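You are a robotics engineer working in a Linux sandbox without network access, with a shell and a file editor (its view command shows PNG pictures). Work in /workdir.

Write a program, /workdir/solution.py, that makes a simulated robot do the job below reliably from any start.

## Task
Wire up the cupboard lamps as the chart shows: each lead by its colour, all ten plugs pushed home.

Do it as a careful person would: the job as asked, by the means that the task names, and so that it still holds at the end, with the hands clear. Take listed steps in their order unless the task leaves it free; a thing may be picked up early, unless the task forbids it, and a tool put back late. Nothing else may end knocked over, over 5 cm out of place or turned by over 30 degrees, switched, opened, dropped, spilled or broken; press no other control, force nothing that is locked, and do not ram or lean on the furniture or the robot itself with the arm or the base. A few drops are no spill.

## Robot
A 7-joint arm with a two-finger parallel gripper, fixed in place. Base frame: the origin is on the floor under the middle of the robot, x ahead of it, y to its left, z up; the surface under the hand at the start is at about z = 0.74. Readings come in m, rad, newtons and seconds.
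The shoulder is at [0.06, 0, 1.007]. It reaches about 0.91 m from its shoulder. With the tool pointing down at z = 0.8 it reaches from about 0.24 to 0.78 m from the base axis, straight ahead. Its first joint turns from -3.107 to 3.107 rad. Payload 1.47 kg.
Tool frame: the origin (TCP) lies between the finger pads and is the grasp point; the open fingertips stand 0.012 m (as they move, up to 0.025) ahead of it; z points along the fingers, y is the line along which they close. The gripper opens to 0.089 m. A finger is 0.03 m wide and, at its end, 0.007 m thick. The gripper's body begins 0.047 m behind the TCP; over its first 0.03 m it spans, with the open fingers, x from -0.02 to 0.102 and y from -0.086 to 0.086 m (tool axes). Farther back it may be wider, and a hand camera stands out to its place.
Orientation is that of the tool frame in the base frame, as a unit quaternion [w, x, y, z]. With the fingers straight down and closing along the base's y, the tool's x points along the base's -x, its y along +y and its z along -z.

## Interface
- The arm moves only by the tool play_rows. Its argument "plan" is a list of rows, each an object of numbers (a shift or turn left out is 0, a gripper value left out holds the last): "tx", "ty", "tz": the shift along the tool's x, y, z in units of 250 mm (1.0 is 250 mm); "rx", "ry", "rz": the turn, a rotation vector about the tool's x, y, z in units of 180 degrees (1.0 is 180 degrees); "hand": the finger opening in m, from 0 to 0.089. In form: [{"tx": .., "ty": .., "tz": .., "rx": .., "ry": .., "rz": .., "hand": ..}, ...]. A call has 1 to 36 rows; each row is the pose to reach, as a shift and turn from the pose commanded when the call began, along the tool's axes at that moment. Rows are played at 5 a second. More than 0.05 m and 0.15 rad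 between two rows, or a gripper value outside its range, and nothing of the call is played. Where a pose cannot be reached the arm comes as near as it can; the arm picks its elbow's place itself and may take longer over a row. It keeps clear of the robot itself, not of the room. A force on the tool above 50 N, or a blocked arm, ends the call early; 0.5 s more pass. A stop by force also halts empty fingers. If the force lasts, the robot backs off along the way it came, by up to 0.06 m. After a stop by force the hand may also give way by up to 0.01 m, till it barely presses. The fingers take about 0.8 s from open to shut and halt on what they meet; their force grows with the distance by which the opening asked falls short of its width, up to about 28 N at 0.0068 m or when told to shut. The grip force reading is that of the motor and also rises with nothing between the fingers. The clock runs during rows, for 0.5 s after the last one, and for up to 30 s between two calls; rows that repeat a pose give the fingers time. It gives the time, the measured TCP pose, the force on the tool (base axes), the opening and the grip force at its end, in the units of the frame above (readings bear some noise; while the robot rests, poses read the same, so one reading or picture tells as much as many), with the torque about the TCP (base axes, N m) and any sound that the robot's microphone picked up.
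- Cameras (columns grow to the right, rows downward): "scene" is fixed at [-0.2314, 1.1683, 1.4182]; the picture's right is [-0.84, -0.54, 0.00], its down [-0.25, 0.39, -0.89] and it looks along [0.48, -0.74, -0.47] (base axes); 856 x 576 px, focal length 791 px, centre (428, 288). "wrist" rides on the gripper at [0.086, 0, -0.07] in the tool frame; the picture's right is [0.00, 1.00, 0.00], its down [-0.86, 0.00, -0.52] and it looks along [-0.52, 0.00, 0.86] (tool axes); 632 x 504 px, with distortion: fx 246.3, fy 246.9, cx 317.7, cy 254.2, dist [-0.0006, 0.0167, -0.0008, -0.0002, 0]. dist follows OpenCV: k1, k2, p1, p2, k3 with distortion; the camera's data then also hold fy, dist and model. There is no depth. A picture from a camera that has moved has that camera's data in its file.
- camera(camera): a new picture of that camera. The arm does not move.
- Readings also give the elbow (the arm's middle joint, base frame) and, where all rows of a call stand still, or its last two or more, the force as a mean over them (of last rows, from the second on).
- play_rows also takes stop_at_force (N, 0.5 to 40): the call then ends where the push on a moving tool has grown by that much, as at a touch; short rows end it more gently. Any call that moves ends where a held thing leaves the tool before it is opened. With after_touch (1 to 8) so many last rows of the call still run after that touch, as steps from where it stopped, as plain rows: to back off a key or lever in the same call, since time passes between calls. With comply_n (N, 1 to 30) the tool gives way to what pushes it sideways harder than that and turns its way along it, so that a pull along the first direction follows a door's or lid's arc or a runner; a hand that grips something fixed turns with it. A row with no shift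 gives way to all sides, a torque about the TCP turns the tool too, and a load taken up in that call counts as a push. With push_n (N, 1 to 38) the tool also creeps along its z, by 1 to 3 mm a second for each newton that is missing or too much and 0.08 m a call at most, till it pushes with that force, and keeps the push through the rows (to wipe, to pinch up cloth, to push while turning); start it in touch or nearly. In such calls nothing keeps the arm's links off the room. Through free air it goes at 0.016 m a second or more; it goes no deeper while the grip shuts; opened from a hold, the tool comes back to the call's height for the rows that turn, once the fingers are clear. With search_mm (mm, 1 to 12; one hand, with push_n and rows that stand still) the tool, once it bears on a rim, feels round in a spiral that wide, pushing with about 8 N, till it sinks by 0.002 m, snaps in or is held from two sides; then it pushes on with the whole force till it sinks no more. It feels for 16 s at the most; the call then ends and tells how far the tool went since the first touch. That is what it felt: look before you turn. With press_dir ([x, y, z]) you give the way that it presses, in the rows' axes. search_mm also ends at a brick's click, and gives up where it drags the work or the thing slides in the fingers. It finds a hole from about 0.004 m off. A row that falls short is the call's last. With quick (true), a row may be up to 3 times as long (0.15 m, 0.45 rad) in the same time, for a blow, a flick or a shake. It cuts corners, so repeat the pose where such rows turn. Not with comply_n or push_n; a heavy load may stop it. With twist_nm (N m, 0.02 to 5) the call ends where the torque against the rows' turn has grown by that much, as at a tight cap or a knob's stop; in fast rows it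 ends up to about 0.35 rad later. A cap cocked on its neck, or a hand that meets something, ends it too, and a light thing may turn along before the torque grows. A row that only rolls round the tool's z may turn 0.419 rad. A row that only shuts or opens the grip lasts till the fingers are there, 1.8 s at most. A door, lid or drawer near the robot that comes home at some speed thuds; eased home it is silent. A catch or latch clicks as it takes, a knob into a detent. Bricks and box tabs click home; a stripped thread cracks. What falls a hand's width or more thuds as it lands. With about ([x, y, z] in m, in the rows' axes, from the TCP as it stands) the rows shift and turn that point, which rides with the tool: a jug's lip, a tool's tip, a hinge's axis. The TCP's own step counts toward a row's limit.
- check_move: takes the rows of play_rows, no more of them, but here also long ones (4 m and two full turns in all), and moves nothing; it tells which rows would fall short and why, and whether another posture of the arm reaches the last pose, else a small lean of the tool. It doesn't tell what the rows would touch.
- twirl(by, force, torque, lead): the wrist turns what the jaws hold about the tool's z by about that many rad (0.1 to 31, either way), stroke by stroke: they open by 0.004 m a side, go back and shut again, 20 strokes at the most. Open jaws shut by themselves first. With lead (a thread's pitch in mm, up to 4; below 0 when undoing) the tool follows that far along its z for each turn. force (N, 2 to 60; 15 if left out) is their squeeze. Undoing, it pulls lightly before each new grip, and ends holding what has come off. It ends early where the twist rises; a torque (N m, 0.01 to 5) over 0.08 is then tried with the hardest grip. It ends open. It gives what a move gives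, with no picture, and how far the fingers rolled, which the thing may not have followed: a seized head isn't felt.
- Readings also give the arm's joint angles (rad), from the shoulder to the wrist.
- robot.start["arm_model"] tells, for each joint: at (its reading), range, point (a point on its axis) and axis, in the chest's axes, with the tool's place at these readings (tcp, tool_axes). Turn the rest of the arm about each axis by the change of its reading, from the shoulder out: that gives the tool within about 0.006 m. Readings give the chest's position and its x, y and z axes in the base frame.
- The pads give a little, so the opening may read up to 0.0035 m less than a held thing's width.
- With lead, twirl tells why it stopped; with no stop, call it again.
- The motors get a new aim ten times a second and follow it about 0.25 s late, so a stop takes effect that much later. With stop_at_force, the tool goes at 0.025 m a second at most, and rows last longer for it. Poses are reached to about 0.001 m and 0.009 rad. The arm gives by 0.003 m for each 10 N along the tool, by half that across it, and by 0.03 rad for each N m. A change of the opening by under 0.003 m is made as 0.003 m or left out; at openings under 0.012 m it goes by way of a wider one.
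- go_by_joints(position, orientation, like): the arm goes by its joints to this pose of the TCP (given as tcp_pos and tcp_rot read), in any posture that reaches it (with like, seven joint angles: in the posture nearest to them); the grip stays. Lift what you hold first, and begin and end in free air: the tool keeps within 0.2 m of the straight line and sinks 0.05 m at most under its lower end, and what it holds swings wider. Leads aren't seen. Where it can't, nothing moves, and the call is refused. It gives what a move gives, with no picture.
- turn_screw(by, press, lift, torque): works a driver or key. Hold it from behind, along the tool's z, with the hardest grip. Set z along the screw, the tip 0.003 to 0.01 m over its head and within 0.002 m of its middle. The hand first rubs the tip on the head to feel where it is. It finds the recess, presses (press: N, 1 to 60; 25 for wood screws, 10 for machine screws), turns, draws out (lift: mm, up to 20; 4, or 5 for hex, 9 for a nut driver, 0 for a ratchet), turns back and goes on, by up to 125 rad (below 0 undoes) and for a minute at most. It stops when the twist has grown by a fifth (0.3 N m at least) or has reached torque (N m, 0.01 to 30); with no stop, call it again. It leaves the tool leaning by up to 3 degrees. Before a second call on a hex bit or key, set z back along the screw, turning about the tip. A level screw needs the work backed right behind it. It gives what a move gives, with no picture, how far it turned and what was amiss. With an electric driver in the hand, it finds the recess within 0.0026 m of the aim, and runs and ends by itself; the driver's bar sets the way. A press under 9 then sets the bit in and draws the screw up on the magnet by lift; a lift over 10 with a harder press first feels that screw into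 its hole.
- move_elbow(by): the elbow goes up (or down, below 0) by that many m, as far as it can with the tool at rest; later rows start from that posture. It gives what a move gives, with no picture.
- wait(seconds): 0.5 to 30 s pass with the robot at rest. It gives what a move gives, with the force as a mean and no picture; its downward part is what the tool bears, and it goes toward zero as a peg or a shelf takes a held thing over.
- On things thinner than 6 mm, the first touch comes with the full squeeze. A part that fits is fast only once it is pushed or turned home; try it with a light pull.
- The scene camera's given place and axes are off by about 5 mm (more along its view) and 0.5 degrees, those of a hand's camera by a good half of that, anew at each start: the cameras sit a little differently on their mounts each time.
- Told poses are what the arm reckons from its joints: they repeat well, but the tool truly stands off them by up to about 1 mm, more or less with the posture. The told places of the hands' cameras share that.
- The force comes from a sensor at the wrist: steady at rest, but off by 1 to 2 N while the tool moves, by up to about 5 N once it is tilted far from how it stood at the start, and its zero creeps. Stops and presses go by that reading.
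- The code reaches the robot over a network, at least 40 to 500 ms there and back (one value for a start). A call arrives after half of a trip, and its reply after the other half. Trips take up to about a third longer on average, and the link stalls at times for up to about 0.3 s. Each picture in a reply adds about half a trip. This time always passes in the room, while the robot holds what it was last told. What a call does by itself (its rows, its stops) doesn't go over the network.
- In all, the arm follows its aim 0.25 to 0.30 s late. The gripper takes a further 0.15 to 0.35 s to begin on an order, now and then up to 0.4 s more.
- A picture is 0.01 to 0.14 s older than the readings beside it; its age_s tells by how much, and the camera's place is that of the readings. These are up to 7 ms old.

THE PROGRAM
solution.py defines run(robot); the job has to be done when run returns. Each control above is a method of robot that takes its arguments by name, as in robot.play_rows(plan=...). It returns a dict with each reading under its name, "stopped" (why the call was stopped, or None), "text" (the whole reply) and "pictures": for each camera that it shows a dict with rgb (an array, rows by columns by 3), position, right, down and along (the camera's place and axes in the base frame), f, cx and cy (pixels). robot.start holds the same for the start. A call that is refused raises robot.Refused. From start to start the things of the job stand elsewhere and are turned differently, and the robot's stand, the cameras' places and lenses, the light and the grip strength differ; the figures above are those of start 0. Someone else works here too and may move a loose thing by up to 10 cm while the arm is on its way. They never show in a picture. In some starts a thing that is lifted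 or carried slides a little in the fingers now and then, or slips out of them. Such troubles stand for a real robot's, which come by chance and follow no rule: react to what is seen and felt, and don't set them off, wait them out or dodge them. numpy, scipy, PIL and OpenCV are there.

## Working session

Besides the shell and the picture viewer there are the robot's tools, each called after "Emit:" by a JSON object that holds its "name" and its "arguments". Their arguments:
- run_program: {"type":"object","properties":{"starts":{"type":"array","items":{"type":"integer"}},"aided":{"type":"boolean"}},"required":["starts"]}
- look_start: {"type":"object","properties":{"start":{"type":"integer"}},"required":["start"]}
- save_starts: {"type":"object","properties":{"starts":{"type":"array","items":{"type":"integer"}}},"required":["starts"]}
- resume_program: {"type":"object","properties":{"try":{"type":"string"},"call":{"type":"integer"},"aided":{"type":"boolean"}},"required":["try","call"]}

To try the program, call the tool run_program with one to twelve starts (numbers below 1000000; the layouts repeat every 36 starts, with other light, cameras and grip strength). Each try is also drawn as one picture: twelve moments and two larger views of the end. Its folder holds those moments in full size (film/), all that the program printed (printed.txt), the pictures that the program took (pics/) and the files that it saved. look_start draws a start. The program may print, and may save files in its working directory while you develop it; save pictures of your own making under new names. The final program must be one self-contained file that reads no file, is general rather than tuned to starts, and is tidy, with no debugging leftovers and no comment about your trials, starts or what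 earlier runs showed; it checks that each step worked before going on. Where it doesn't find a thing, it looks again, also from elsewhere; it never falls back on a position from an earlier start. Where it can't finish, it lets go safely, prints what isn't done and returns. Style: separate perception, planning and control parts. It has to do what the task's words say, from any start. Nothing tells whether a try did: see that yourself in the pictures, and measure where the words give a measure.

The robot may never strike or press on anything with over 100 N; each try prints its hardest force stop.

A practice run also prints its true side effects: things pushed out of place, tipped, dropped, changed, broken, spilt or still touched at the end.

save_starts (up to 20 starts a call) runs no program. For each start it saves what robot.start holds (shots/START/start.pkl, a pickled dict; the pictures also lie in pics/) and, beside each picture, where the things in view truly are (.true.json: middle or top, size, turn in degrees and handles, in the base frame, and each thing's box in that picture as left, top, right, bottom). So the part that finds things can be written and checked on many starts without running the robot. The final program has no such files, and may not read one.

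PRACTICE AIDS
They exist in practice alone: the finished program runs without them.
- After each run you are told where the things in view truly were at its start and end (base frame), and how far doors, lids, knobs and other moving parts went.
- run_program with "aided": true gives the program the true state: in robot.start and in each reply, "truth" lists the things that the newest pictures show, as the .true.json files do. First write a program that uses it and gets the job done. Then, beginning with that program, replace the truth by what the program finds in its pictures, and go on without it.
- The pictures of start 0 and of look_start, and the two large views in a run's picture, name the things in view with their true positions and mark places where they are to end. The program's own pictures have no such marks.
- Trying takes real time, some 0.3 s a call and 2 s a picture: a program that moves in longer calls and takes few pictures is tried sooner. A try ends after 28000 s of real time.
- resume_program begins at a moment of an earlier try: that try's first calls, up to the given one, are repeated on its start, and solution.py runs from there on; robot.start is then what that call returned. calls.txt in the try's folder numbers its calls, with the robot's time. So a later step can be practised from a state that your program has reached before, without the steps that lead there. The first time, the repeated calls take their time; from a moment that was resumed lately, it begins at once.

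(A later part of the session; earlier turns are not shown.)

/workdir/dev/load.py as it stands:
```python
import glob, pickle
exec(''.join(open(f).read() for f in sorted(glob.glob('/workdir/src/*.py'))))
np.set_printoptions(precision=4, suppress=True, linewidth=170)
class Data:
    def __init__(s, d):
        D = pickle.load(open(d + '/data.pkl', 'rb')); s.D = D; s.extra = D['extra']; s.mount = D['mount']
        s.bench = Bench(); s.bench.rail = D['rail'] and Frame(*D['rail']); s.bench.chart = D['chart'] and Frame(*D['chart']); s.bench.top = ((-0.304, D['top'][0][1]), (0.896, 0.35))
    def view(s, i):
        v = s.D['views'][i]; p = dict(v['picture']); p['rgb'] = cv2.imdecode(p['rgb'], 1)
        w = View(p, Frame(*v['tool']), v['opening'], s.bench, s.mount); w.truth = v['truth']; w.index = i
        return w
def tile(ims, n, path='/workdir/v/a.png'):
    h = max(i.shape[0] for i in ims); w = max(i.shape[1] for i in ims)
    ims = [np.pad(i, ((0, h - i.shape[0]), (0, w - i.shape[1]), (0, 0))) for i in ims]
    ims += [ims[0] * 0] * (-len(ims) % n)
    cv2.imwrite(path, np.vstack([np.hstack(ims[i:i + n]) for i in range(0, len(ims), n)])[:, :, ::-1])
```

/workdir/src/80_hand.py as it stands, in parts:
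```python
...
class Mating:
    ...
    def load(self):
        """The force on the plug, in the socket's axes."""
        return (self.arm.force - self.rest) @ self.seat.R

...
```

Emit:
{"name": "run_program", "arguments": {"starts": [376880,710717,495677,732639,572194,345806]}}

```text
start 376880: the program ran to its end; ended at 1251 s after 673 calls; force stops 4, the hardest at 66 N; side effects: none; picture: runs/048_start376880/film.png
truly, at the start (base frame, m): black lead middle [0.407, 0.352, 0.743]; black plug middle [0.407, 0.454, 0.746], turned -89.0 degrees; black plug middle [0.406, 0.25, 0.746], turned -89.0 degrees; grey lead middle [0.365, 0.516, 0.743]; grey plug middle [0.416, 0.605, 0.746], turned -120.0 degrees; grey plug middle [0.315, 0.428, 0.746], turned -122.0 degrees; red lead middle [0.442, -0.012, 0.743]; red plug middle [0.441, 0.099, 0.746], turned -95.0 degrees; red plug middle [0.442, -0.124, 0.746], turned -91.0 degrees; yellow lead middle [0.377, 0.027, 0.743]; yellow plug middle [0.362, 0.213, 0.746], turned -170.0 degrees; yellow plug middle [0.392, -0.159, 0.746], turned -155.0 degrees; blue lead middle [0.67, 0.177, 0.744]; blue plug middle [0.621, 0.442, 0.746], turned 65.0 degrees; blue plug middle [0.716, -0.089, 0.746], turned 124.0 degrees
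truly, at the end (base frame, m): black lead middle [0.411, 0.448, 0.769]; black plug middle [0.466, 0.491, 0.776], turned -173.0 degrees; black plug middle [0.466, 0.406, 0.776], turned -3.0 degrees; grey lead middle [0.411, 0.314, 0.768]; grey plug middle [0.466, 0.271, 0.776], turned -18.0 degrees; grey plug middle [0.466, 0.356, 0.776], turned -177.0 degrees; red lead middle [0.412, 0.101, 0.762]; red plug middle [0.466, 0.051, 0.776], turned -9.0 degrees; red plug middle [0.466, 0.156, 0.776], turned 96.0 degrees; yellow lead middle [0.39, 0.076, 0.758]; yellow plug middle [0.466, -0.049, 0.776], turned 90.0 degrees; yellow plug middle [0.466, 0.191, 0.776], turned 96.0 degrees; blue lead middle [0.377, -0.377, 0.855]; wiring chart middle [0.434, -0.176, 0.844], turned -88.0 degrees
Setback with blue: the pinched cord could not be moved.
Setback with blue: the lead could not be moved on.
Setback with yellow, blue: the chart was not found.
Stopping: the arm keeps meeting something that it does not see.
Not done: no plug is home in splitter A, rack lamp, coffee lamp.

start 710717: the program ran to its end; ended at 1331 s after 734 calls; force stops 0; side effects: none; picture: runs/048_start710717/film.png
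truly, at the start (base frame, m): black lead middle [0.579, 0.491, 0.743]; black plug middle [0.57, 0.593, 0.746], turned -84.0 degrees; black plug middle [0.588, 0.39, 0.746], turned -84.0 degrees; grey lead middle [0.475, 0.368, 0.743]; grey plug middle [0.507, 0.464, 0.746], turned -109.0 degrees; grey plug middle [0.442, 0.271, 0.746], turned -111.0 degrees; red lead middle [0.53, 0.153, 0.743]; red plug middle [0.528, 0.265, 0.746], turned -95.0 degrees; red plug middle [0.531, 0.041, 0.746], turned -90.0 degrees; yellow lead middle [0.505, 0.156, 0.743]; yellow plug middle [0.505, 0.343, 0.746], turned -174.0 degrees; yellow plug middle [0.506, -0.031, 0.746], turned -160.0 degrees; blue lead middle [0.795, 0.208, 0.743]; blue plug middle [0.757, 0.477, 0.746], turned -116.0 degrees; blue plug middle [0.836, -0.058, 0.746], turned -66.0 degrees
truly, at the end (base frame, m): black lead middle [0.56, 0.449, 0.772]; black plug middle [0.616, 0.491, 0.776], turned 91.0 degrees; black plug middle [0.615, 0.406, 0.776], turned 42.0 degrees; grey lead middle [0.561, 0.314, 0.768]; grey plug middle [0.616, 0.271, 0.776], turned 161.0 degrees; grey plug middle [0.616, 0.356, 0.776], turned 63.0 degrees; red lead middle [0.558, 0.104, 0.767]; red plug middle [0.616, 0.156, 0.776], turned -6.0 degrees; red plug middle [0.616, 0.051, 0.776], turned -109.0 degrees; yellow lead middle [0.54, 0.07, 0.756]; yellow plug middle [0.616, -0.049, 0.776], turned 82.0 degrees; yellow plug middle [0.616, 0.191, 0.776], turned 90.0 degrees; blue lead middle [0.826, 0.145, 0.747]; blue plug middle [0.743, 0.309, 0.746], turned 70.0 degrees
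Setback with grey: the grey plug is not where it was.
Setback with blue: the pinched cord could not be moved.
Setback with blue: the fingers did not close on the cord.
Setback with blue: the fingers did not close on the cord.
Setback with blue: the fingers did not close on the cord.
Setback with blue: the cord does not come free of the chart.
Not done: no plug is home in splitter A, coffee lamp.

start 495677: the program ran to its end; ended at 896 s after 541 calls; force stops 0; side effects: none; picture: runs/048_start495677/film.png
truly, at the start (base frame, m): black lead middle [0.48, 0.518, 0.743]; black plug middle [0.497, 0.618, 0.746], turned -99.0 degrees; black plug middle [0.463, 0.418, 0.746], turned -98.0 degrees; grey lead middle [0.377, 0.499, 0.743]; grey plug middle [0.397, 0.599, 0.746], turned -101.0 degrees; grey plug middle [0.358, 0.399, 0.746], turned -103.0 degrees; red lead middle [0.439, 0.112, 0.743]; red plug middle [0.427, 0.223, 0.746], turned -89.0 degrees; red plug middle [0.451, 0.001, 0.746], turned -85.0 degrees; yellow lead middle [0.376, 0.129, 0.743]; yellow plug middle [0.357, 0.315, 0.746], turned -168.0 degrees; yellow plug middle [0.396, -0.057, 0.746], turned -154.0 degrees; blue lead middle [0.68, 0.218, 0.742]; blue plug middle [0.658, 0.488, 0.746], turned -163.0 degrees; blue plug middle [0.702, -0.053, 0.746], turned -137.0 degrees
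truly, at the end (base frame, m): black lead middle [0.461, 0.549, 0.769]; black plug middle [0.515, 0.506, 0.776], turned 169.0 degrees; black plug middle [0.515, 0.591, 0.776], turned -90.0 degrees; grey lead middle [0.461, 0.414, 0.768]; grey plug middle [0.516, 0.371, 0.776], turned 66.0 degrees; grey plug middle [0.516, 0.456, 0.776], turned 94.0 degrees; red lead middle [0.458, 0.204, 0.766]; red plug middle [0.516, 0.151, 0.776], turned 155.0 degrees; red plug middle [0.516, 0.256, 0.776], turned 81.0 degrees; yellow lead middle [0.44, 0.176, 0.758]; yellow plug middle [0.516, 0.051, 0.776], turned 90.0 degrees; yellow plug middle [0.516, 0.291, 0.776], turned 91.0 degrees; blue lead middle [0.411, 0.142, 0.754]; blue plug middle [0.516, -0.049, 0.776], turned 90.0 degrees; blue plug middle [0.516, 0.326, 0.776], turned -156.0 degrees
All ten plugs are home.

start 732639: the program ran to its end; ended at 995 s after 509 calls; force stops 0; side effects: none; picture: runs/048_start732639/film.png
truly, at the start (base frame, m): black lead middle [0.445, 0.413, 0.743]; black plug middle [0.456, 0.514, 0.746], turned -95.0 degrees; black plug middle [0.434, 0.312, 0.746], turned -95.0 degrees; grey lead middle [0.38, 0.537, 0.743]; grey plug middle [0.416, 0.632, 0.746], turned -111.0 degrees; grey plug middle [0.343, 0.442, 0.746], turned -114.0 degrees; red lead middle [0.469, 0.063, 0.743]; red plug middle [0.474, 0.175, 0.746], turned -98.0 degrees; red plug middle [0.464, -0.049, 0.746], turned -94.0 degrees; yellow lead middle [0.419, 0.192, 0.743]; yellow plug middle [0.408, 0.378, 0.746], turned -171.0 degrees; yellow plug middle [0.431, 0.005, 0.746], turned -157.0 degrees; blue lead middle [0.669, 0.225, 0.742]; blue plug middle [0.674, 0.497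, 0.746], turned -169.0 degrees; blue plug middle [0.664, -0.047, 0.746], turned -142.0 degrees
truly, at the end (base frame, m): black lead middle [0.46, 0.499, 0.769]; black plug middle [0.515, 0.456, 0.776], turned 5.0 degrees; black plug middle [0.515, 0.541, 0.777], turned 2.0 degrees; grey lead middle [0.461, 0.364, 0.77]; grey plug middle [0.515, 0.406, 0.777], turned 178.0 degrees; grey plug middle [0.516, 0.321, 0.776], turned -167.0 degrees; red lead middle [0.458, 0.154, 0.767]; red plug middle [0.516, 0.101, 0.776], turned 91.0 degrees; red plug middle [0.516, 0.206, 0.776], turned 145.0 degrees; yellow lead middle [0.439, 0.121, 0.755]; yellow plug middle [0.515, 0.001, 0.775], turned 9.0 degrees; yellow plug middle [0.516, 0.241, 0.776], turned 90.0 degrees; blue lead middle [0.411, 0.09, 0.754]; blue plug middle [0.516, -0.099, 0.776], turned 90.0 degrees; blue plug middle [0.515, 0.276, 0.775], turned 178.0 degrees
All ten plugs are home.

start 572194: the program ran to its end; ended at 883 s after 500 calls; force stops 0; side effects: none; picture: runs/048_start572194/film.png
truly, at the start (base frame, m): black lead middle [0.407, 0.332, 0.743]; black plug middle [0.417, 0.433, 0.746], turned -95.0 degrees; black plug middle [0.396, 0.231, 0.746], turned -95.0 degrees; grey lead middle [0.336, 0.353, 0.743]; grey plug middle [0.362, 0.451, 0.746], turned -105.0 degrees; grey plug middle [0.311, 0.254, 0.746], turned -107.0 degrees; red lead middle [0.403, -0.04, 0.743]; red plug middle [0.393, 0.072, 0.746], turned -90.0 degrees; red plug middle [0.413, -0.151, 0.746], turned -86.0 degrees; yellow lead middle [0.453, 0.056, 0.743]; yellow plug middle [0.456, 0.243, 0.746], turned -175.0 degrees; yellow plug middle [0.45, -0.13, 0.746], turned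 -161.0 degrees; blue lead middle [0.605, 0.195, 0.742]; blue plug middle [0.611, 0.467, 0.746], turned -169.0 degrees; blue plug middle [0.598, -0.077, 0.746], turned -143.0 degrees
truly, at the end (base frame, m): black lead middle [0.411, 0.398, 0.768]; black plug middle [0.466, 0.441, 0.776], turned -87.0 degrees; black plug middle [0.466, 0.356, 0.776], turned -47.0 degrees; grey lead middle [0.411, 0.264, 0.768]; grey plug middle [0.466, 0.221, 0.776], turned 14.0 degrees; grey plug middle [0.466, 0.306, 0.776], turned 85.0 degrees; red lead middle [0.408, 0.054, 0.767]; red plug middle [0.466, 0.001, 0.776], turned 76.0 degrees; red plug middle [0.466, 0.106, 0.776], turned 90.0 degrees; yellow lead middle [0.39, 0.024, 0.758]; yellow plug middle [0.466, -0.099, 0.776], turned 90.0 degrees; yellow plug middle [0.466, 0.141, 0.776], turned 90.0 degrees; blue lead middle [0.362, -0.008, 0.755]; blue plug middle [0.466, 0.176, 0.776], turned 23.0 degrees; blue plug middle [0.466, -0.199, 0.776], turned -90.0 degrees
All ten plugs are home.

start 345806: the program ran to its end; ended at 763 s after 484 calls; force stops 0; side effects: none; picture: runs/048_start345806/film.png
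truly, at the start (base frame, m): black lead middle [0.522, 0.381, 0.743]; black plug middle [0.516, 0.482, 0.746], turned -86.0 degrees; black plug middle [0.527, 0.279, 0.746], turned -85.0 degrees; grey lead middle [0.44, 0.37, 0.743]; grey plug middle [0.42, 0.47, 0.746], turned -79.0 degrees; grey plug middle [0.461, 0.271, 0.746], turned -81.0 degrees; red lead middle [0.443, 0.089, 0.743]; red plug middle [0.484, 0.193, 0.746], turned -117.0 degrees; red plug middle [0.402, -0.015, 0.746], turned -113.0 degrees; yellow lead middle [0.484, 0.007, 0.743]; yellow plug middle [0.531, 0.188, 0.746], turned 171.0 degrees; yellow plug middle [0.438, -0.174, 0.746], turned -175.0 degrees; blue lead middle [0.733, 0.167, 0.742]; blue plug middle [0.764, 0.437, 0.746], turned -174.0 degrees; blue plug middle [0.702, -0.103, 0.746], turned -148.0 degrees
truly, at the end (base frame, m): black lead middle [0.511, 0.398, 0.768]; black plug middle [0.566, 0.441, 0.776], turned 105.0 degrees; black plug middle [0.566, 0.356, 0.776], turned -90.0 degrees; grey lead middle [0.511, 0.264, 0.768]; grey plug middle [0.566, 0.221, 0.776], turned 111.0 degrees; grey plug middle [0.566, 0.306, 0.776], turned 134.0 degrees; red lead middle [0.508, 0.054, 0.766]; red plug middle [0.566, 0.001, 0.776], turned 14.0 degrees; red plug middle [0.566, 0.106, 0.776], turned 177.0 degrees; yellow lead middle [0.489, 0.021, 0.756]; yellow plug middle [0.566, 0.141, 0.776], turned -90.0 degrees; yellow plug middle [0.565, -0.099, 0.775], turned -178.0 degrees; blue lead middle [0.461, -0.007, 0.755]; blue plug middle [0.566, -0.199, 0.776], turned 90.0 degrees; blue plug middle [0.566, 0.176, 0.776], turned 145.0 degrees
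All ten plugs are home.
```

View /workdir/runs/048_start376880/film.png

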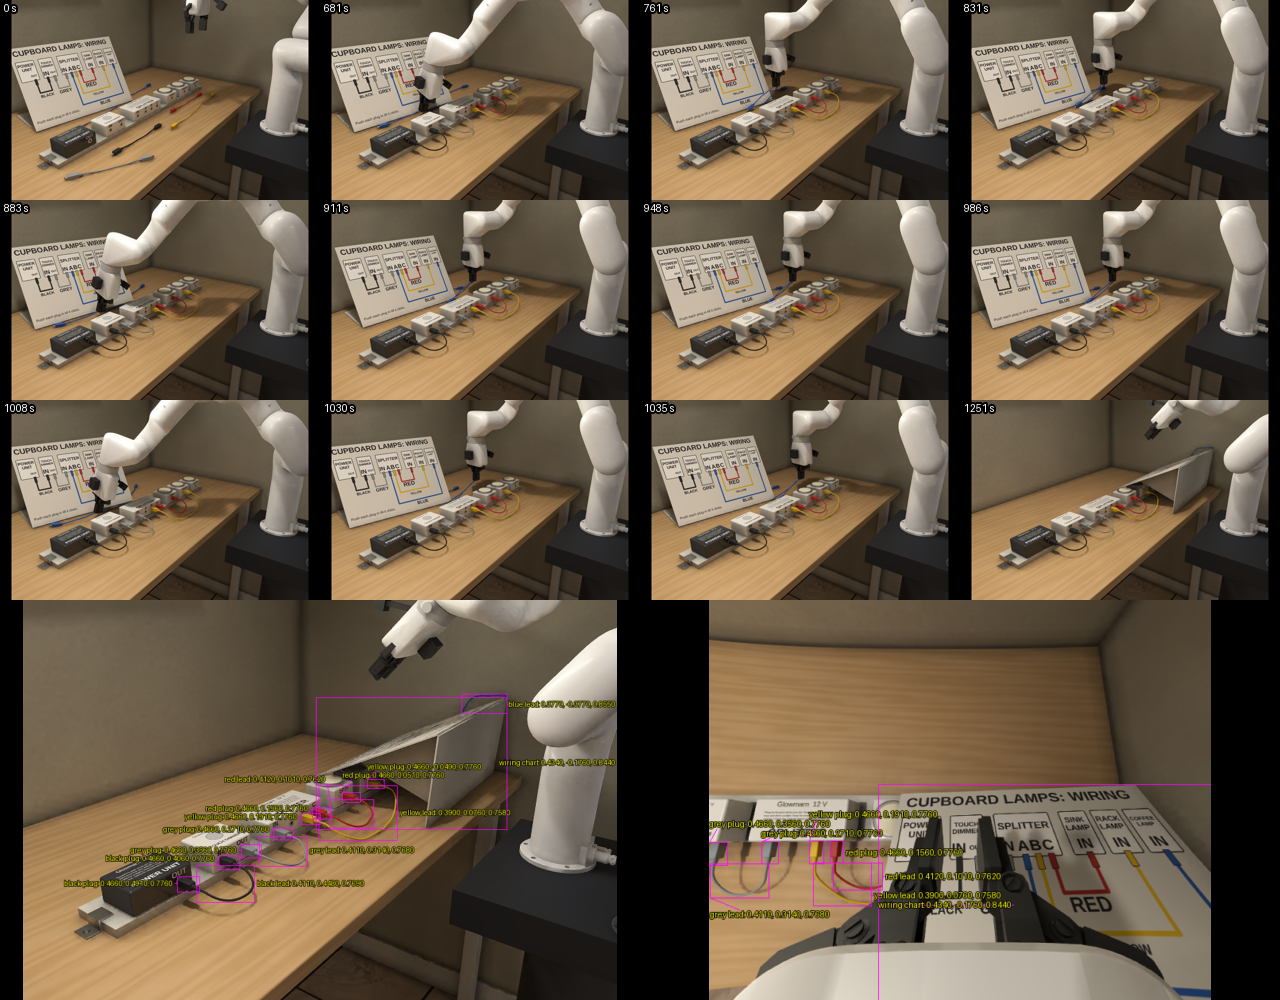

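```bash
cd /workdir; ls runs/048_start376880; wc -l runs/048_start376880/calls.txt; sed -n '400,680p' runs/048_start376880/calls.txt | cut -c1-150 | grep -v "camera" | awk 'NR%3==0 || /stop/' | tail -70
```

```text
calls.txt
film
film.png
pics
printed.txt
solution.py
673 runs/048_start376880/calls.txt
402 630.8 s play_rows
405 635.2 s play_rows
409 646.2 s play_rows
415 658.2 s play_rows
420 669.5 s play_rows
425 680.8 s play_rows
431 692.8 s play_rows
436 697.7 s play_rows
442 709.8 s play_rows
447 715.5 s play_rows
452 727.6 s play_rows
458 739.6 s play_rows
463 745.7 s play_rows
468 758.6 s play_rows
474 764.3 s play_rows
479 777.6 s play_rows
484 791.0 s play_rows
490 796.7 s play_rows
495 810.8 s play_rows
501 822.9 s play_rows
506 830.6 s play_rows
511 845.3 s play_rows
517 857.3 s play_rows
522 865.7 s play_rows
528 877.8 s play_rows
533 886.9 s play_rows
538 902.8 s play_rows
544 908.5 s play_rows
549 925.2 s play_rows
555 937.2 s play_rows
560 947.5 s play_rows
565 964.8 s play_rows
571 977.0 s play_rows
576 987.7 s play_rows
582 999.8 s play_rows
587 1011.4 s play_rows
592 1029.5 s play_rows
598 1035.2 s play_rows
602 1045.6 s play_rows
607 1053.4 s go_by_joints
613 1061.4 s go_by_joints
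619 1069.2 s play_rows
625 1079.0 s go_by_joints
630 1084.6 s play_rows
633 1091.8 s play_rows
636 1125.5 s play_rows
639 1137.3 s play_rows
642 1169.2 s play_rows
645 1209.0 s play_rows
648 1214.6 s play_rows
653 1221.6 s go_by_joints
658 1230.6 s go_by_joints
661 1237.5 s play_rows
667 1244.1 s play_rows
673 1250.9 s play_rows
```

```bash
cd /workdir; ls -lt dev/*.py | head -40 | awk '{print $5,$7,$8,$9}'; ls runs | grep -E "start(5|32|24|41|68|60|77|104|113|96)$" | tr '\n' ' '; grep -l "speed=0.00" runs/*/solution.py dev/*.py | tr '\n' ' '; cat dev/x7.py dev/x8.py
```

```text
1448 30 04:03 dev/cs2.py
925 30 04:01 dev/cs.py
1892 30 03:12 dev/y4.py
1404 30 03:07 dev/y3.py
1180 30 03:05 dev/y2.py
1857 30 02:37 dev/y1.py
2051 30 02:37 dev/state41.py
2051 30 02:37 dev/state.py
2047 30 02:37 dev/state68.py
577 30 02:34 dev/ca2.py
721 30 02:30 dev/ca7.py
1268 30 01:20 dev/ca4.py
1500 30 01:18 dev/ca6.py
152 30 00:48 dev/x7.py
649 30 00:46 dev/yw.py
617 30 00:44 dev/ca5.py
1119 30 00:39 dev/ca3.py
1272 29 23:53 dev/pl1.py
2661 29 23:53 dev/e1.py
328 29 23:51 dev/t1.py
1900 29 23:51 dev/sh3.py
511 29 23:50 dev/sh2.py
1233 29 23:48 dev/sh1.py
1010 29 23:48 dev/sh0.py
810 29 22:57 dev/t2.py
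51 29 22:55 dev/t3.py
952 29 22:54 dev/sg.py
581 29 21:45 dev/rk.py
1346 29 19:58 dev/ca1.py
777 29 19:58 dev/x8.py
1064 29 19:40 dev/load.py
371 29 19:39 dev/x9.py
1460 29 19:37 dev/elb.py
928 29 19:36 dev/wall.py
726 29 18:39 dev/sc0.py
395 29 18:34 dev/x5.py
1248 29 18:18 dev/x6.py
768 29 18:08 dev/ov.py
1144 29 17:55 dev/ca0.py
534 29 17:34 dev/x4.py
006_start5 010_start5 011_start5 016_start5 017_start24 017_start32 017_start5 018_start5 019_start5 020_start32 021_start32 022_start32 023_start32 024_start5 025_start24 026_start24 027_start24 027_start32 027_start5 028_start5 030_start24 030_start32 030_start5 031_start24 032_start32 032_start41 032_start60 033_start41 033_start68 033_start77 033_start96 039_start104 039_start113 039_start41 039_start68 040_start41 040_start60 040_start68 041_start68 042_start68 043_start68 044_start68 045_start68 runs/011_start0/solution.py runs/011_start21/solution.py runs/011_start5/solution.py runs/012_start0/solution.py runs/013_start0/solution.py runs/019_start5/solution.py runs/020_start32/solution.py runs/044_start68/solution.py runs/045_start68/solution.py dev/x2.py dev/y4.py # blue lead only
_ltd = Job.leads_to_do
Job.leads_to_do = lambda self: [] if self.home.issuperset(self.wiring['blue']) else ['blue']
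Job.MOST_STEPS = 7
# log the rocking
_cs = chart_shift
def chart_shift(a, b):
    s = _cs(a, b); e = _STATE['eyes']; bn = e.bench; tr = e.arm.robot.truth or []
    tr = tr['things'] if isinstance(tr, dict) else tr
    t = [(t['name'][:4], np.round(bn.chart.into(t['centre']) * 1000).astype(int).tolist()[:2]) for t in tr if 'chart' in t['name'] or t['name'] == 'blue plug']
    dlog('+', 'tcp', np.round(1000 * bn.chart.into(e.arm.pose.p)), 'w', e.arm.width, 'shift', s, t)
    return s
_fp = find_pinch
def find_pinch(views, chart, colour, plugs):
    p = _fp(views, chart, colour, plugs); dlog('* pinch', colour, p and p.along, 'chart', chart.p, np.degrees(heading(chart.R[:, 0]))); return p
_rk = Hand.rock
def _rk2(self, r):
    o = _rk(self, r); dlog('* rock', o); return o
Hand.rock = _rk2
```

```bash
cd /workdir; ls runs/048_start376880/pics | tail -50 | tr '\n' ' '; ls runs/048_start376880/film; sed -n '596,673p' runs/048_start376880/calls.txt | tr '\n' ';'
```

```text
643_scene.json 643_scene.png 645_scene.json 645_scene.png 650_wrist.json 650_wrist.png 652_wrist.json 652_wrist.png 654_wrist.json 654_wrist.png 656_wrist.json 656_wrist.png 658_wrist.json 658_wrist.png 660_wrist.json 660_wrist.png 662_wrist.json 662_wrist.png 664_wrist.json 664_wrist.png 666_wrist.json 666_wrist.png 668_wrist.json 668_wrist.png 670_wrist.json 670_wrist.png 673_wrist.json 673_wrist.png 675_wrist.json 675_wrist.png 698_wrist.json 698_wrist.png 700_wrist.json 700_wrist.png 702_wrist.json 702_wrist.png 704_wrist.json 704_wrist.png 711_wrist.json 711_wrist.png 713_wrist.json 713_wrist.png 715_wrist.json 715_wrist.png 717_wrist.json 717_wrist.png 719_wrist.json 719_wrist.png 721_wrist.json 721_wrist.png 00_0s.png
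01_681s.png
02_761s.png
03_831s.png
04_883s.png
05_911s.png
06_948s.png
07_986s.png
08_1008s.png
09_1030s.png
10_1035s.png
11_1251s.png
596 1033.3 s play_rows;597 1033.5 s camera;598 1035.2 s play_rows;599 1035.4 s camera;600 1042.5 s play_rows;601 1043.8 s play_rows;602 1045.6 s play_rows;603 1049.2 s go_by_joints;604 1049.4 s camera;605 1051.2 s go_by_joints;606 1051.5 s camera;607 1053.4 s go_by_joints;608 1053.6 s camera;609 1055.6 s go_by_joints;610 1055.8 s camera;611 1059.3 s play_rows;612 1059.5 s camera;613 1061.4 s go_by_joints;614 1061.6 s camera;615 1063.7 s go_by_joints;616 1063.9 s camera;617 1066.5 s play_rows;618 1066.8 s camera;619 1069.2 s play_rows;620 1069.5 s camera;621 1071.2 s go_by_joints;622 1071.4 s camera;623 1073.3 s go_by_joints;624 1073.5 s camera;625 1079.0 s go_by_joints;626 1080.3 s play_rows;627 1080.5 s camera;628 1082.6 s play_rows;629 1082.8 s camera;630 1084.6 s play_rows;631 1087.4 s play_rows;632 1088.7 s play_rows;633 1091.8 s play_rows;634 1095.0 s play_rows;635 1117.5 s play_rows;636 1125.5 s play_rows;637 1126.8 s play_rows;638 1129.4 s play_rows;639 1137.3 s play_rows;640 1139.9 s play_rows;641 1164.4 s play_rows;642 1169.2 s play_rows;643 1188.6 s play_rows;644 1207.2 s play_rows;645 1209.0 s play_rows;646 1211.3 s play_rows;647 1212.8 s play_rows;648 1214.6 s play_rows;649 1217.4 s go_by_joints;650 1217.6 s camera;651 1219.6 s go_by_joints;652 1219.8 s camera;653 1221.6 s go_by_joints;654 1221.8 s camera;655 1224.3 s play_rows;656 1224.5 s camera;657 1229.4 s go_by_joints;658 1230.6 s go_by_joints;659 1231.8 s play_rows;660 1233.1 s play_rows;661 1237.5 s play_rows;662 1237.8 s camera;663 1239.8 s go_by_joints;664 1240.0 s camera;665 1241.7 s go_by_joints;666 1242.0 s camera;667 1244.1 s play_rows;668 1244.3 s camera;669 1246.0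 s go_by_joints;670 1246.3 s camera;671 1249.0 s go_by_joints;672 1249.2 s camera;673 1250.9 s play_rows;
```

```bash
cd /workdir; cat dev/state68.py; echo ------; cat dev/y4.py; echo ------; cat dev/x2.py | head -60; echo -----; grep -n "speed=0.00" -B12 -A12 runs/020_start32/solution.py | tail -70
```

```text
def resumed_job(robot, plugged=()):
    robot.start = dict(robot.start); robot.start.update({'arm_model': {'at': [0.50632, 0.02845, 0.10367, 1.92073, -0.00314, 1.19258, -2.53125], 'range': [[-3.05433, 3.05433], [-2.02458, 2.05949], [-3.05433, 3.05433], [-0.05236, 3.15905], [-3.05433, 3.05433], [-1.65806, 3.10669], [-3.05433, 3.05433]], 'point': [[0.06, 0.0, 0.0], [0.06, 0.0, 0.0], [0.0673, 0.004, 0.2929], [0.1103, 0.0341, 0.2914], [0.3946, 0.2329, 0.237], [0.3946, 0.2329, 0.237], [0.4568, 0.2765, 0.14]], 'axis': [[0.0, 0.0, 1.0], [-0.485, 0.8745, 0.0], [0.0248, 0.0138, 0.9996], [-0.5728, 0.8197, 0.0029], [0.7612, 0.5332, -0.3691], [-0.5738, 0.819, 0.0], [0.0001, 0.0001, -1.0]], 'slides': [False, False, False, False, False, False, False], 'tcp': [0.4568, 0.2766, -0.0098], 'tool_axes': [[-1.0, -0.0007, -0.0001], [-0.0007, 1.0, 0.0001], [0.0001, 0.0001, -1.0]]}, 'chest position': [0.0001, -0.0001, 1.007], 'chest axes': [[1.0, 0.0004, 0.0], [-0.0004, 1.0, 0.0], [0.0, 0.0, 1.0]]})
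    job = Job(robot); b = job.bench
    b.rail = Frame(*map(np.array, [[0.47952439966391835, 0.4912470176641008, 0.74], [[-1.931185373407088e-05, 0.9999999998135262, 0.0], [-0.9999999998135262, -1.931185373407088e-05, 0.0], [0.0, 0.0, 1.0]]])); b.chart = Frame(*map(np.array, [[0.6393595100991156, 0.25810257775959305, 0.74], [[-0.24194063376370026, 0.9702910541347988, 0.0], [-0.9702910541347989, -0.24194063376370026, 0.0], [0.0, 0.0, 1.0]]])); b.top = [[-0.30799999999999994, -0.23599999999999988], [0.8999999999999999, 0.35]]
    job.eyes.mount = np.array([0.002242585294022605, 0.0023462163725071076, -0.0006561888858172361, -0.0015039275021953217, -0.004730115670912854, -0.003174950813883061])
    job.wiring = {'black': ['power unit OUT', 'dimmer IN'], 'grey': ['dimmer OUT', 'splitter IN'], 'red': ['splitter C', 'sink lamp'], 'yellow': ['splitter B', 'rack lamp'], 'blue': ['splitter A', 'coffee lamp']}
    for c in plugged:
        for s in job.wiring.get(c, [c]): b.plugged[s] = [k for k, v in job.wiring.items() if s in v][0]
    return job
------
def run(robot):
    job = resumed_job(robot); arm, eyes, b, hand = job.arm, job.eyes, job.bench, job.hand
    kin = arm.kinematics
    C = b.chart = level_frame(0.6823, 0.325, 0.74, np.radians(-99.0))
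    K = C.offset((0.205, -0.009, 0), UP * np.radians(-2))  # corner
    def tr():
        t = arm.robot.truth or []; t = t['things'] if isinstance(t, dict) else t
        return [(x['name'][:4], np.round(C.into(x['centre']) * 1000).astype(int).tolist()[:2], x.get('turn')) for x in t if 'chart' in x['name'] or x['name'] == 'blue plug']
    def pin(x, y, z, w, skew=0.15):
        """outer fingertip at x,y,z"""
        roll = np.arcsin(0.009 / (w + 0.007))
        f = K.offset((x, y, z), UP * (np.pi / 2 - skew)).offset(rotvec=(roll, 0, 0))
        return f @ Frame(np.array([0, w / 2 + 0.007, fingertip_z(w)]), FINGERS_DOWN).inverse()
    w = 0.022; x = 0.042; y = -0.027
    eyes.travel(pin(x, y, 0.06, w)); eyes.snap()
    arm.move(pin(x, y, 0.012, w), speed=0.05)
    rest = arm.force
    arm.move(pin(x, y, 0.0, w), speed=0.008, stop_at_force=6, free=False)
    z = K.into(arm.aim.out([0, w / 2 + 0.007, fingertip_z(w)]))[2]; dlog('* z', z, arm.force - rest)
    def go(x, y, w, hand=None):
        nonlocal z
        z += np.clip(0.0003 * ((arm.force - rest)[2] - 11), -0.0015, 0.0015)
        arm.move(pin(x, y, z, w), speed=0.02, hand=hand, free=False)
        dlog('* go', x, y, z, 'w', arm.width, arm.reply['finger_force'], (arm.force - rest) @ K.R)
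    go(x, y, w); go(x, y, w); eyes.snap()
    for y in (-0.018, -0.011): go(x, y, w)
    eyes.snap()
    for i, w in enumerate(np.arange(0.026, 0.086, 0.005)):
        go(x, y, w, w)
        if i % 3 == 2: eyes.snap(); eyes.watch_chart(); dlog('*', tr())
    arm.move(arm.aim.shifted(UP * 0.06), speed=0.05); eyes.snap()
    view = eyes.look(C.out([0.24, -0.03, 0.2]), C.out([0.22, 0, 0]), [heading(C.R[:, 1])]); dlog('*', tr())
------
def run(robot):
    job = resumed_job(robot); arm, hand, b = job.arm, job.hand, job.bench
    hand.held = grasp_pose(level_frame(0, 0, TABLE_Z + PLUG_HALF, 0), 0, 0, 0.001)[1]; hand.colour = 'grey'
    seat = b.seat('dimmer OUT')
    def tool(back, y=0, z=0): return seat.offset((-back, y / 1000, z / 1000)) @ hand.held.inverse()
    def rep(tag):
        f = seat.inverse() @ hand.plug_frame()
        dlog('*', tag, 'tip', np.round(f.out([PLUG_TIP, 0, 0]) * 1000 - [14, 0, 0], 1), 'rot', np.round(np.degrees(Rotation.from_matrix(f.R).as_rotvec()), 1), 'F', np.round(arm.force - rest, 1), 'M', arm.reply['moment'], 'aim', np.round(1000 * (arm.aim.p - arm.pose.p), 1), [l[:100] for l in arm.reply['text'].split('\n') if l.startswith(('heard', 'stopped'))] or '')
    def servo(target, most=0.0015):
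        f = (arm.force - rest) @ seat.R
        shift = np.r_[np.clip(0.0006 * (target + f[0]), -most, most), np.clip(0.00025 * f[1:], -0.001, 0.001)]
        want = (seat @ hand.held.inverse()).R
        rv = 0.6 * turn_between(arm.pose.R, want)
        tip = hand.held.out([PLUG_TIP, 0, 0])
        aim = arm.aim.offset(tip, rv).offset(-tip).shifted(seat.R @ shift)
        arm._play([aim], free=False)
    arm.move(tool(STANDOFF), speed=0.05); rest = arm.force
    for k, (y, z) in enumerate([(0, 0), (0, -2), (2.5, 0), (0, 3), (-4, 0)]):
        arm.move(tool(0.012, y, z), speed=0.02); rest = arm.force; rep('start %s %s' % (y, z))
        for i in range(9):
            servo(5); rep('  in')
        for i in range(14):
            servo(-15); rep('  out')
            if hand.depth(seat) < 0: break
        arm.aim = arm.pose
    arm.move(tool(0.012, 0, 0), speed=0.02)
    for i in range(30):
        servo(40, 0.0015); rep('  push')
        if arm.heard('snap') or (arm.force - rest)[0] < -36: break
    for i in range(4):
        servo(30, 0.0015); rep('  more')
    for i in range(40):
        servo(-30, 0.002); rep('  pull')
        if hand.depth(seat) < 0: break
    arm.aim = arm.pose
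    job.eyes.snap()
    arm.move(tool(0.012, 0, 0), speed=0.02); rep('comply')
    for d in (0.004, -0.004, -0.01):
        arm.move(tool(d, 0, 0), speed=0.005, comply_n=2, free=False); rep('comply')
    job.eyes.snap()
-----
1827-    arm._take(arm.robot.wait(seconds=0.5))
1828-    arm.robot.camera(camera='scene'); tr = arm.robot.truth or []
1829-    tr = tr['things'] if isinstance(tr, dict) else tr
1830-    s = [(t['name'][:4], np.round(b.chart.into(t['centre']) * 1000).astype(int).tolist()[:2], t.get('yaw') if 'chart' in t['name'] else '') for t in tr if 'chart' in t['name'] or t['name'] == 'blue plug']
1831-    dlog('*', tag, 'tcp', np.round(1000 * b.chart.into(arm.pose.p)), 'F', np.round(arm.force @ b.chart.R, 1), s)
1832-def run(robot):
1833-    job = resumed_job(robot); arm, hand, b = job.arm, job.hand, job.bench
1834-    C = b.chart
1835-    def go(x, y, z=0, speed=0.02):
1836-        arm.move(arm.aim.shifted(C.R @ [x, y, z]), speed=speed, free=False)
1837-    go(0, 0, 0.004); report(job, 'start'); job.eyes.snap()
1838-    for k in range(12):
1839:        go(-0.004, 0, speed=0.004); report(job, 'pull')
1840-        if k % 2: job.eyes.snap()
1841-    arm.grip(OPENING); arm.move(arm.aim.offset((0, 0, -0.08)))
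1842-    job.eyes.look(C.out([0.22, -0.1, 0.16]), C.out([0.16, 0, 0]))
1843-
1844-# ---- dev hook ----
1845-import pickle as _pk, time as _tm, traceback as _tb
1846-_LOG = open('log.txt', 'w'); _VIEWS = []; _STATE = {}
1847-def dlog(*a):
1848-    print(*[np.round(x, 4).tolist() if isinstance(x, np.ndarray) else (round(float(x), 4) if isinstance(x, (float, np.floating)) else x) for x in a], file=_LOG, flush=True)
1849-class _Spy:
1850-    def __init__(s, r): s._r = r; s.start = r.start; s.Refused = r.Refused; s.n = 0; s.truth = None
1851-    def __getattr__(s, name):
```

```bash
cd /workdir; python3 - <<'E'
exec(open('/workdir/dev/load.py').read())
r='/workdir/runs/048_start376880/pics/'
tile([cv2.imread(r+f'{n}_wrist.png')[:,:,::-1] for n in (664,666,668,670,673,675)],3)
E
```

```text
(no output)
```

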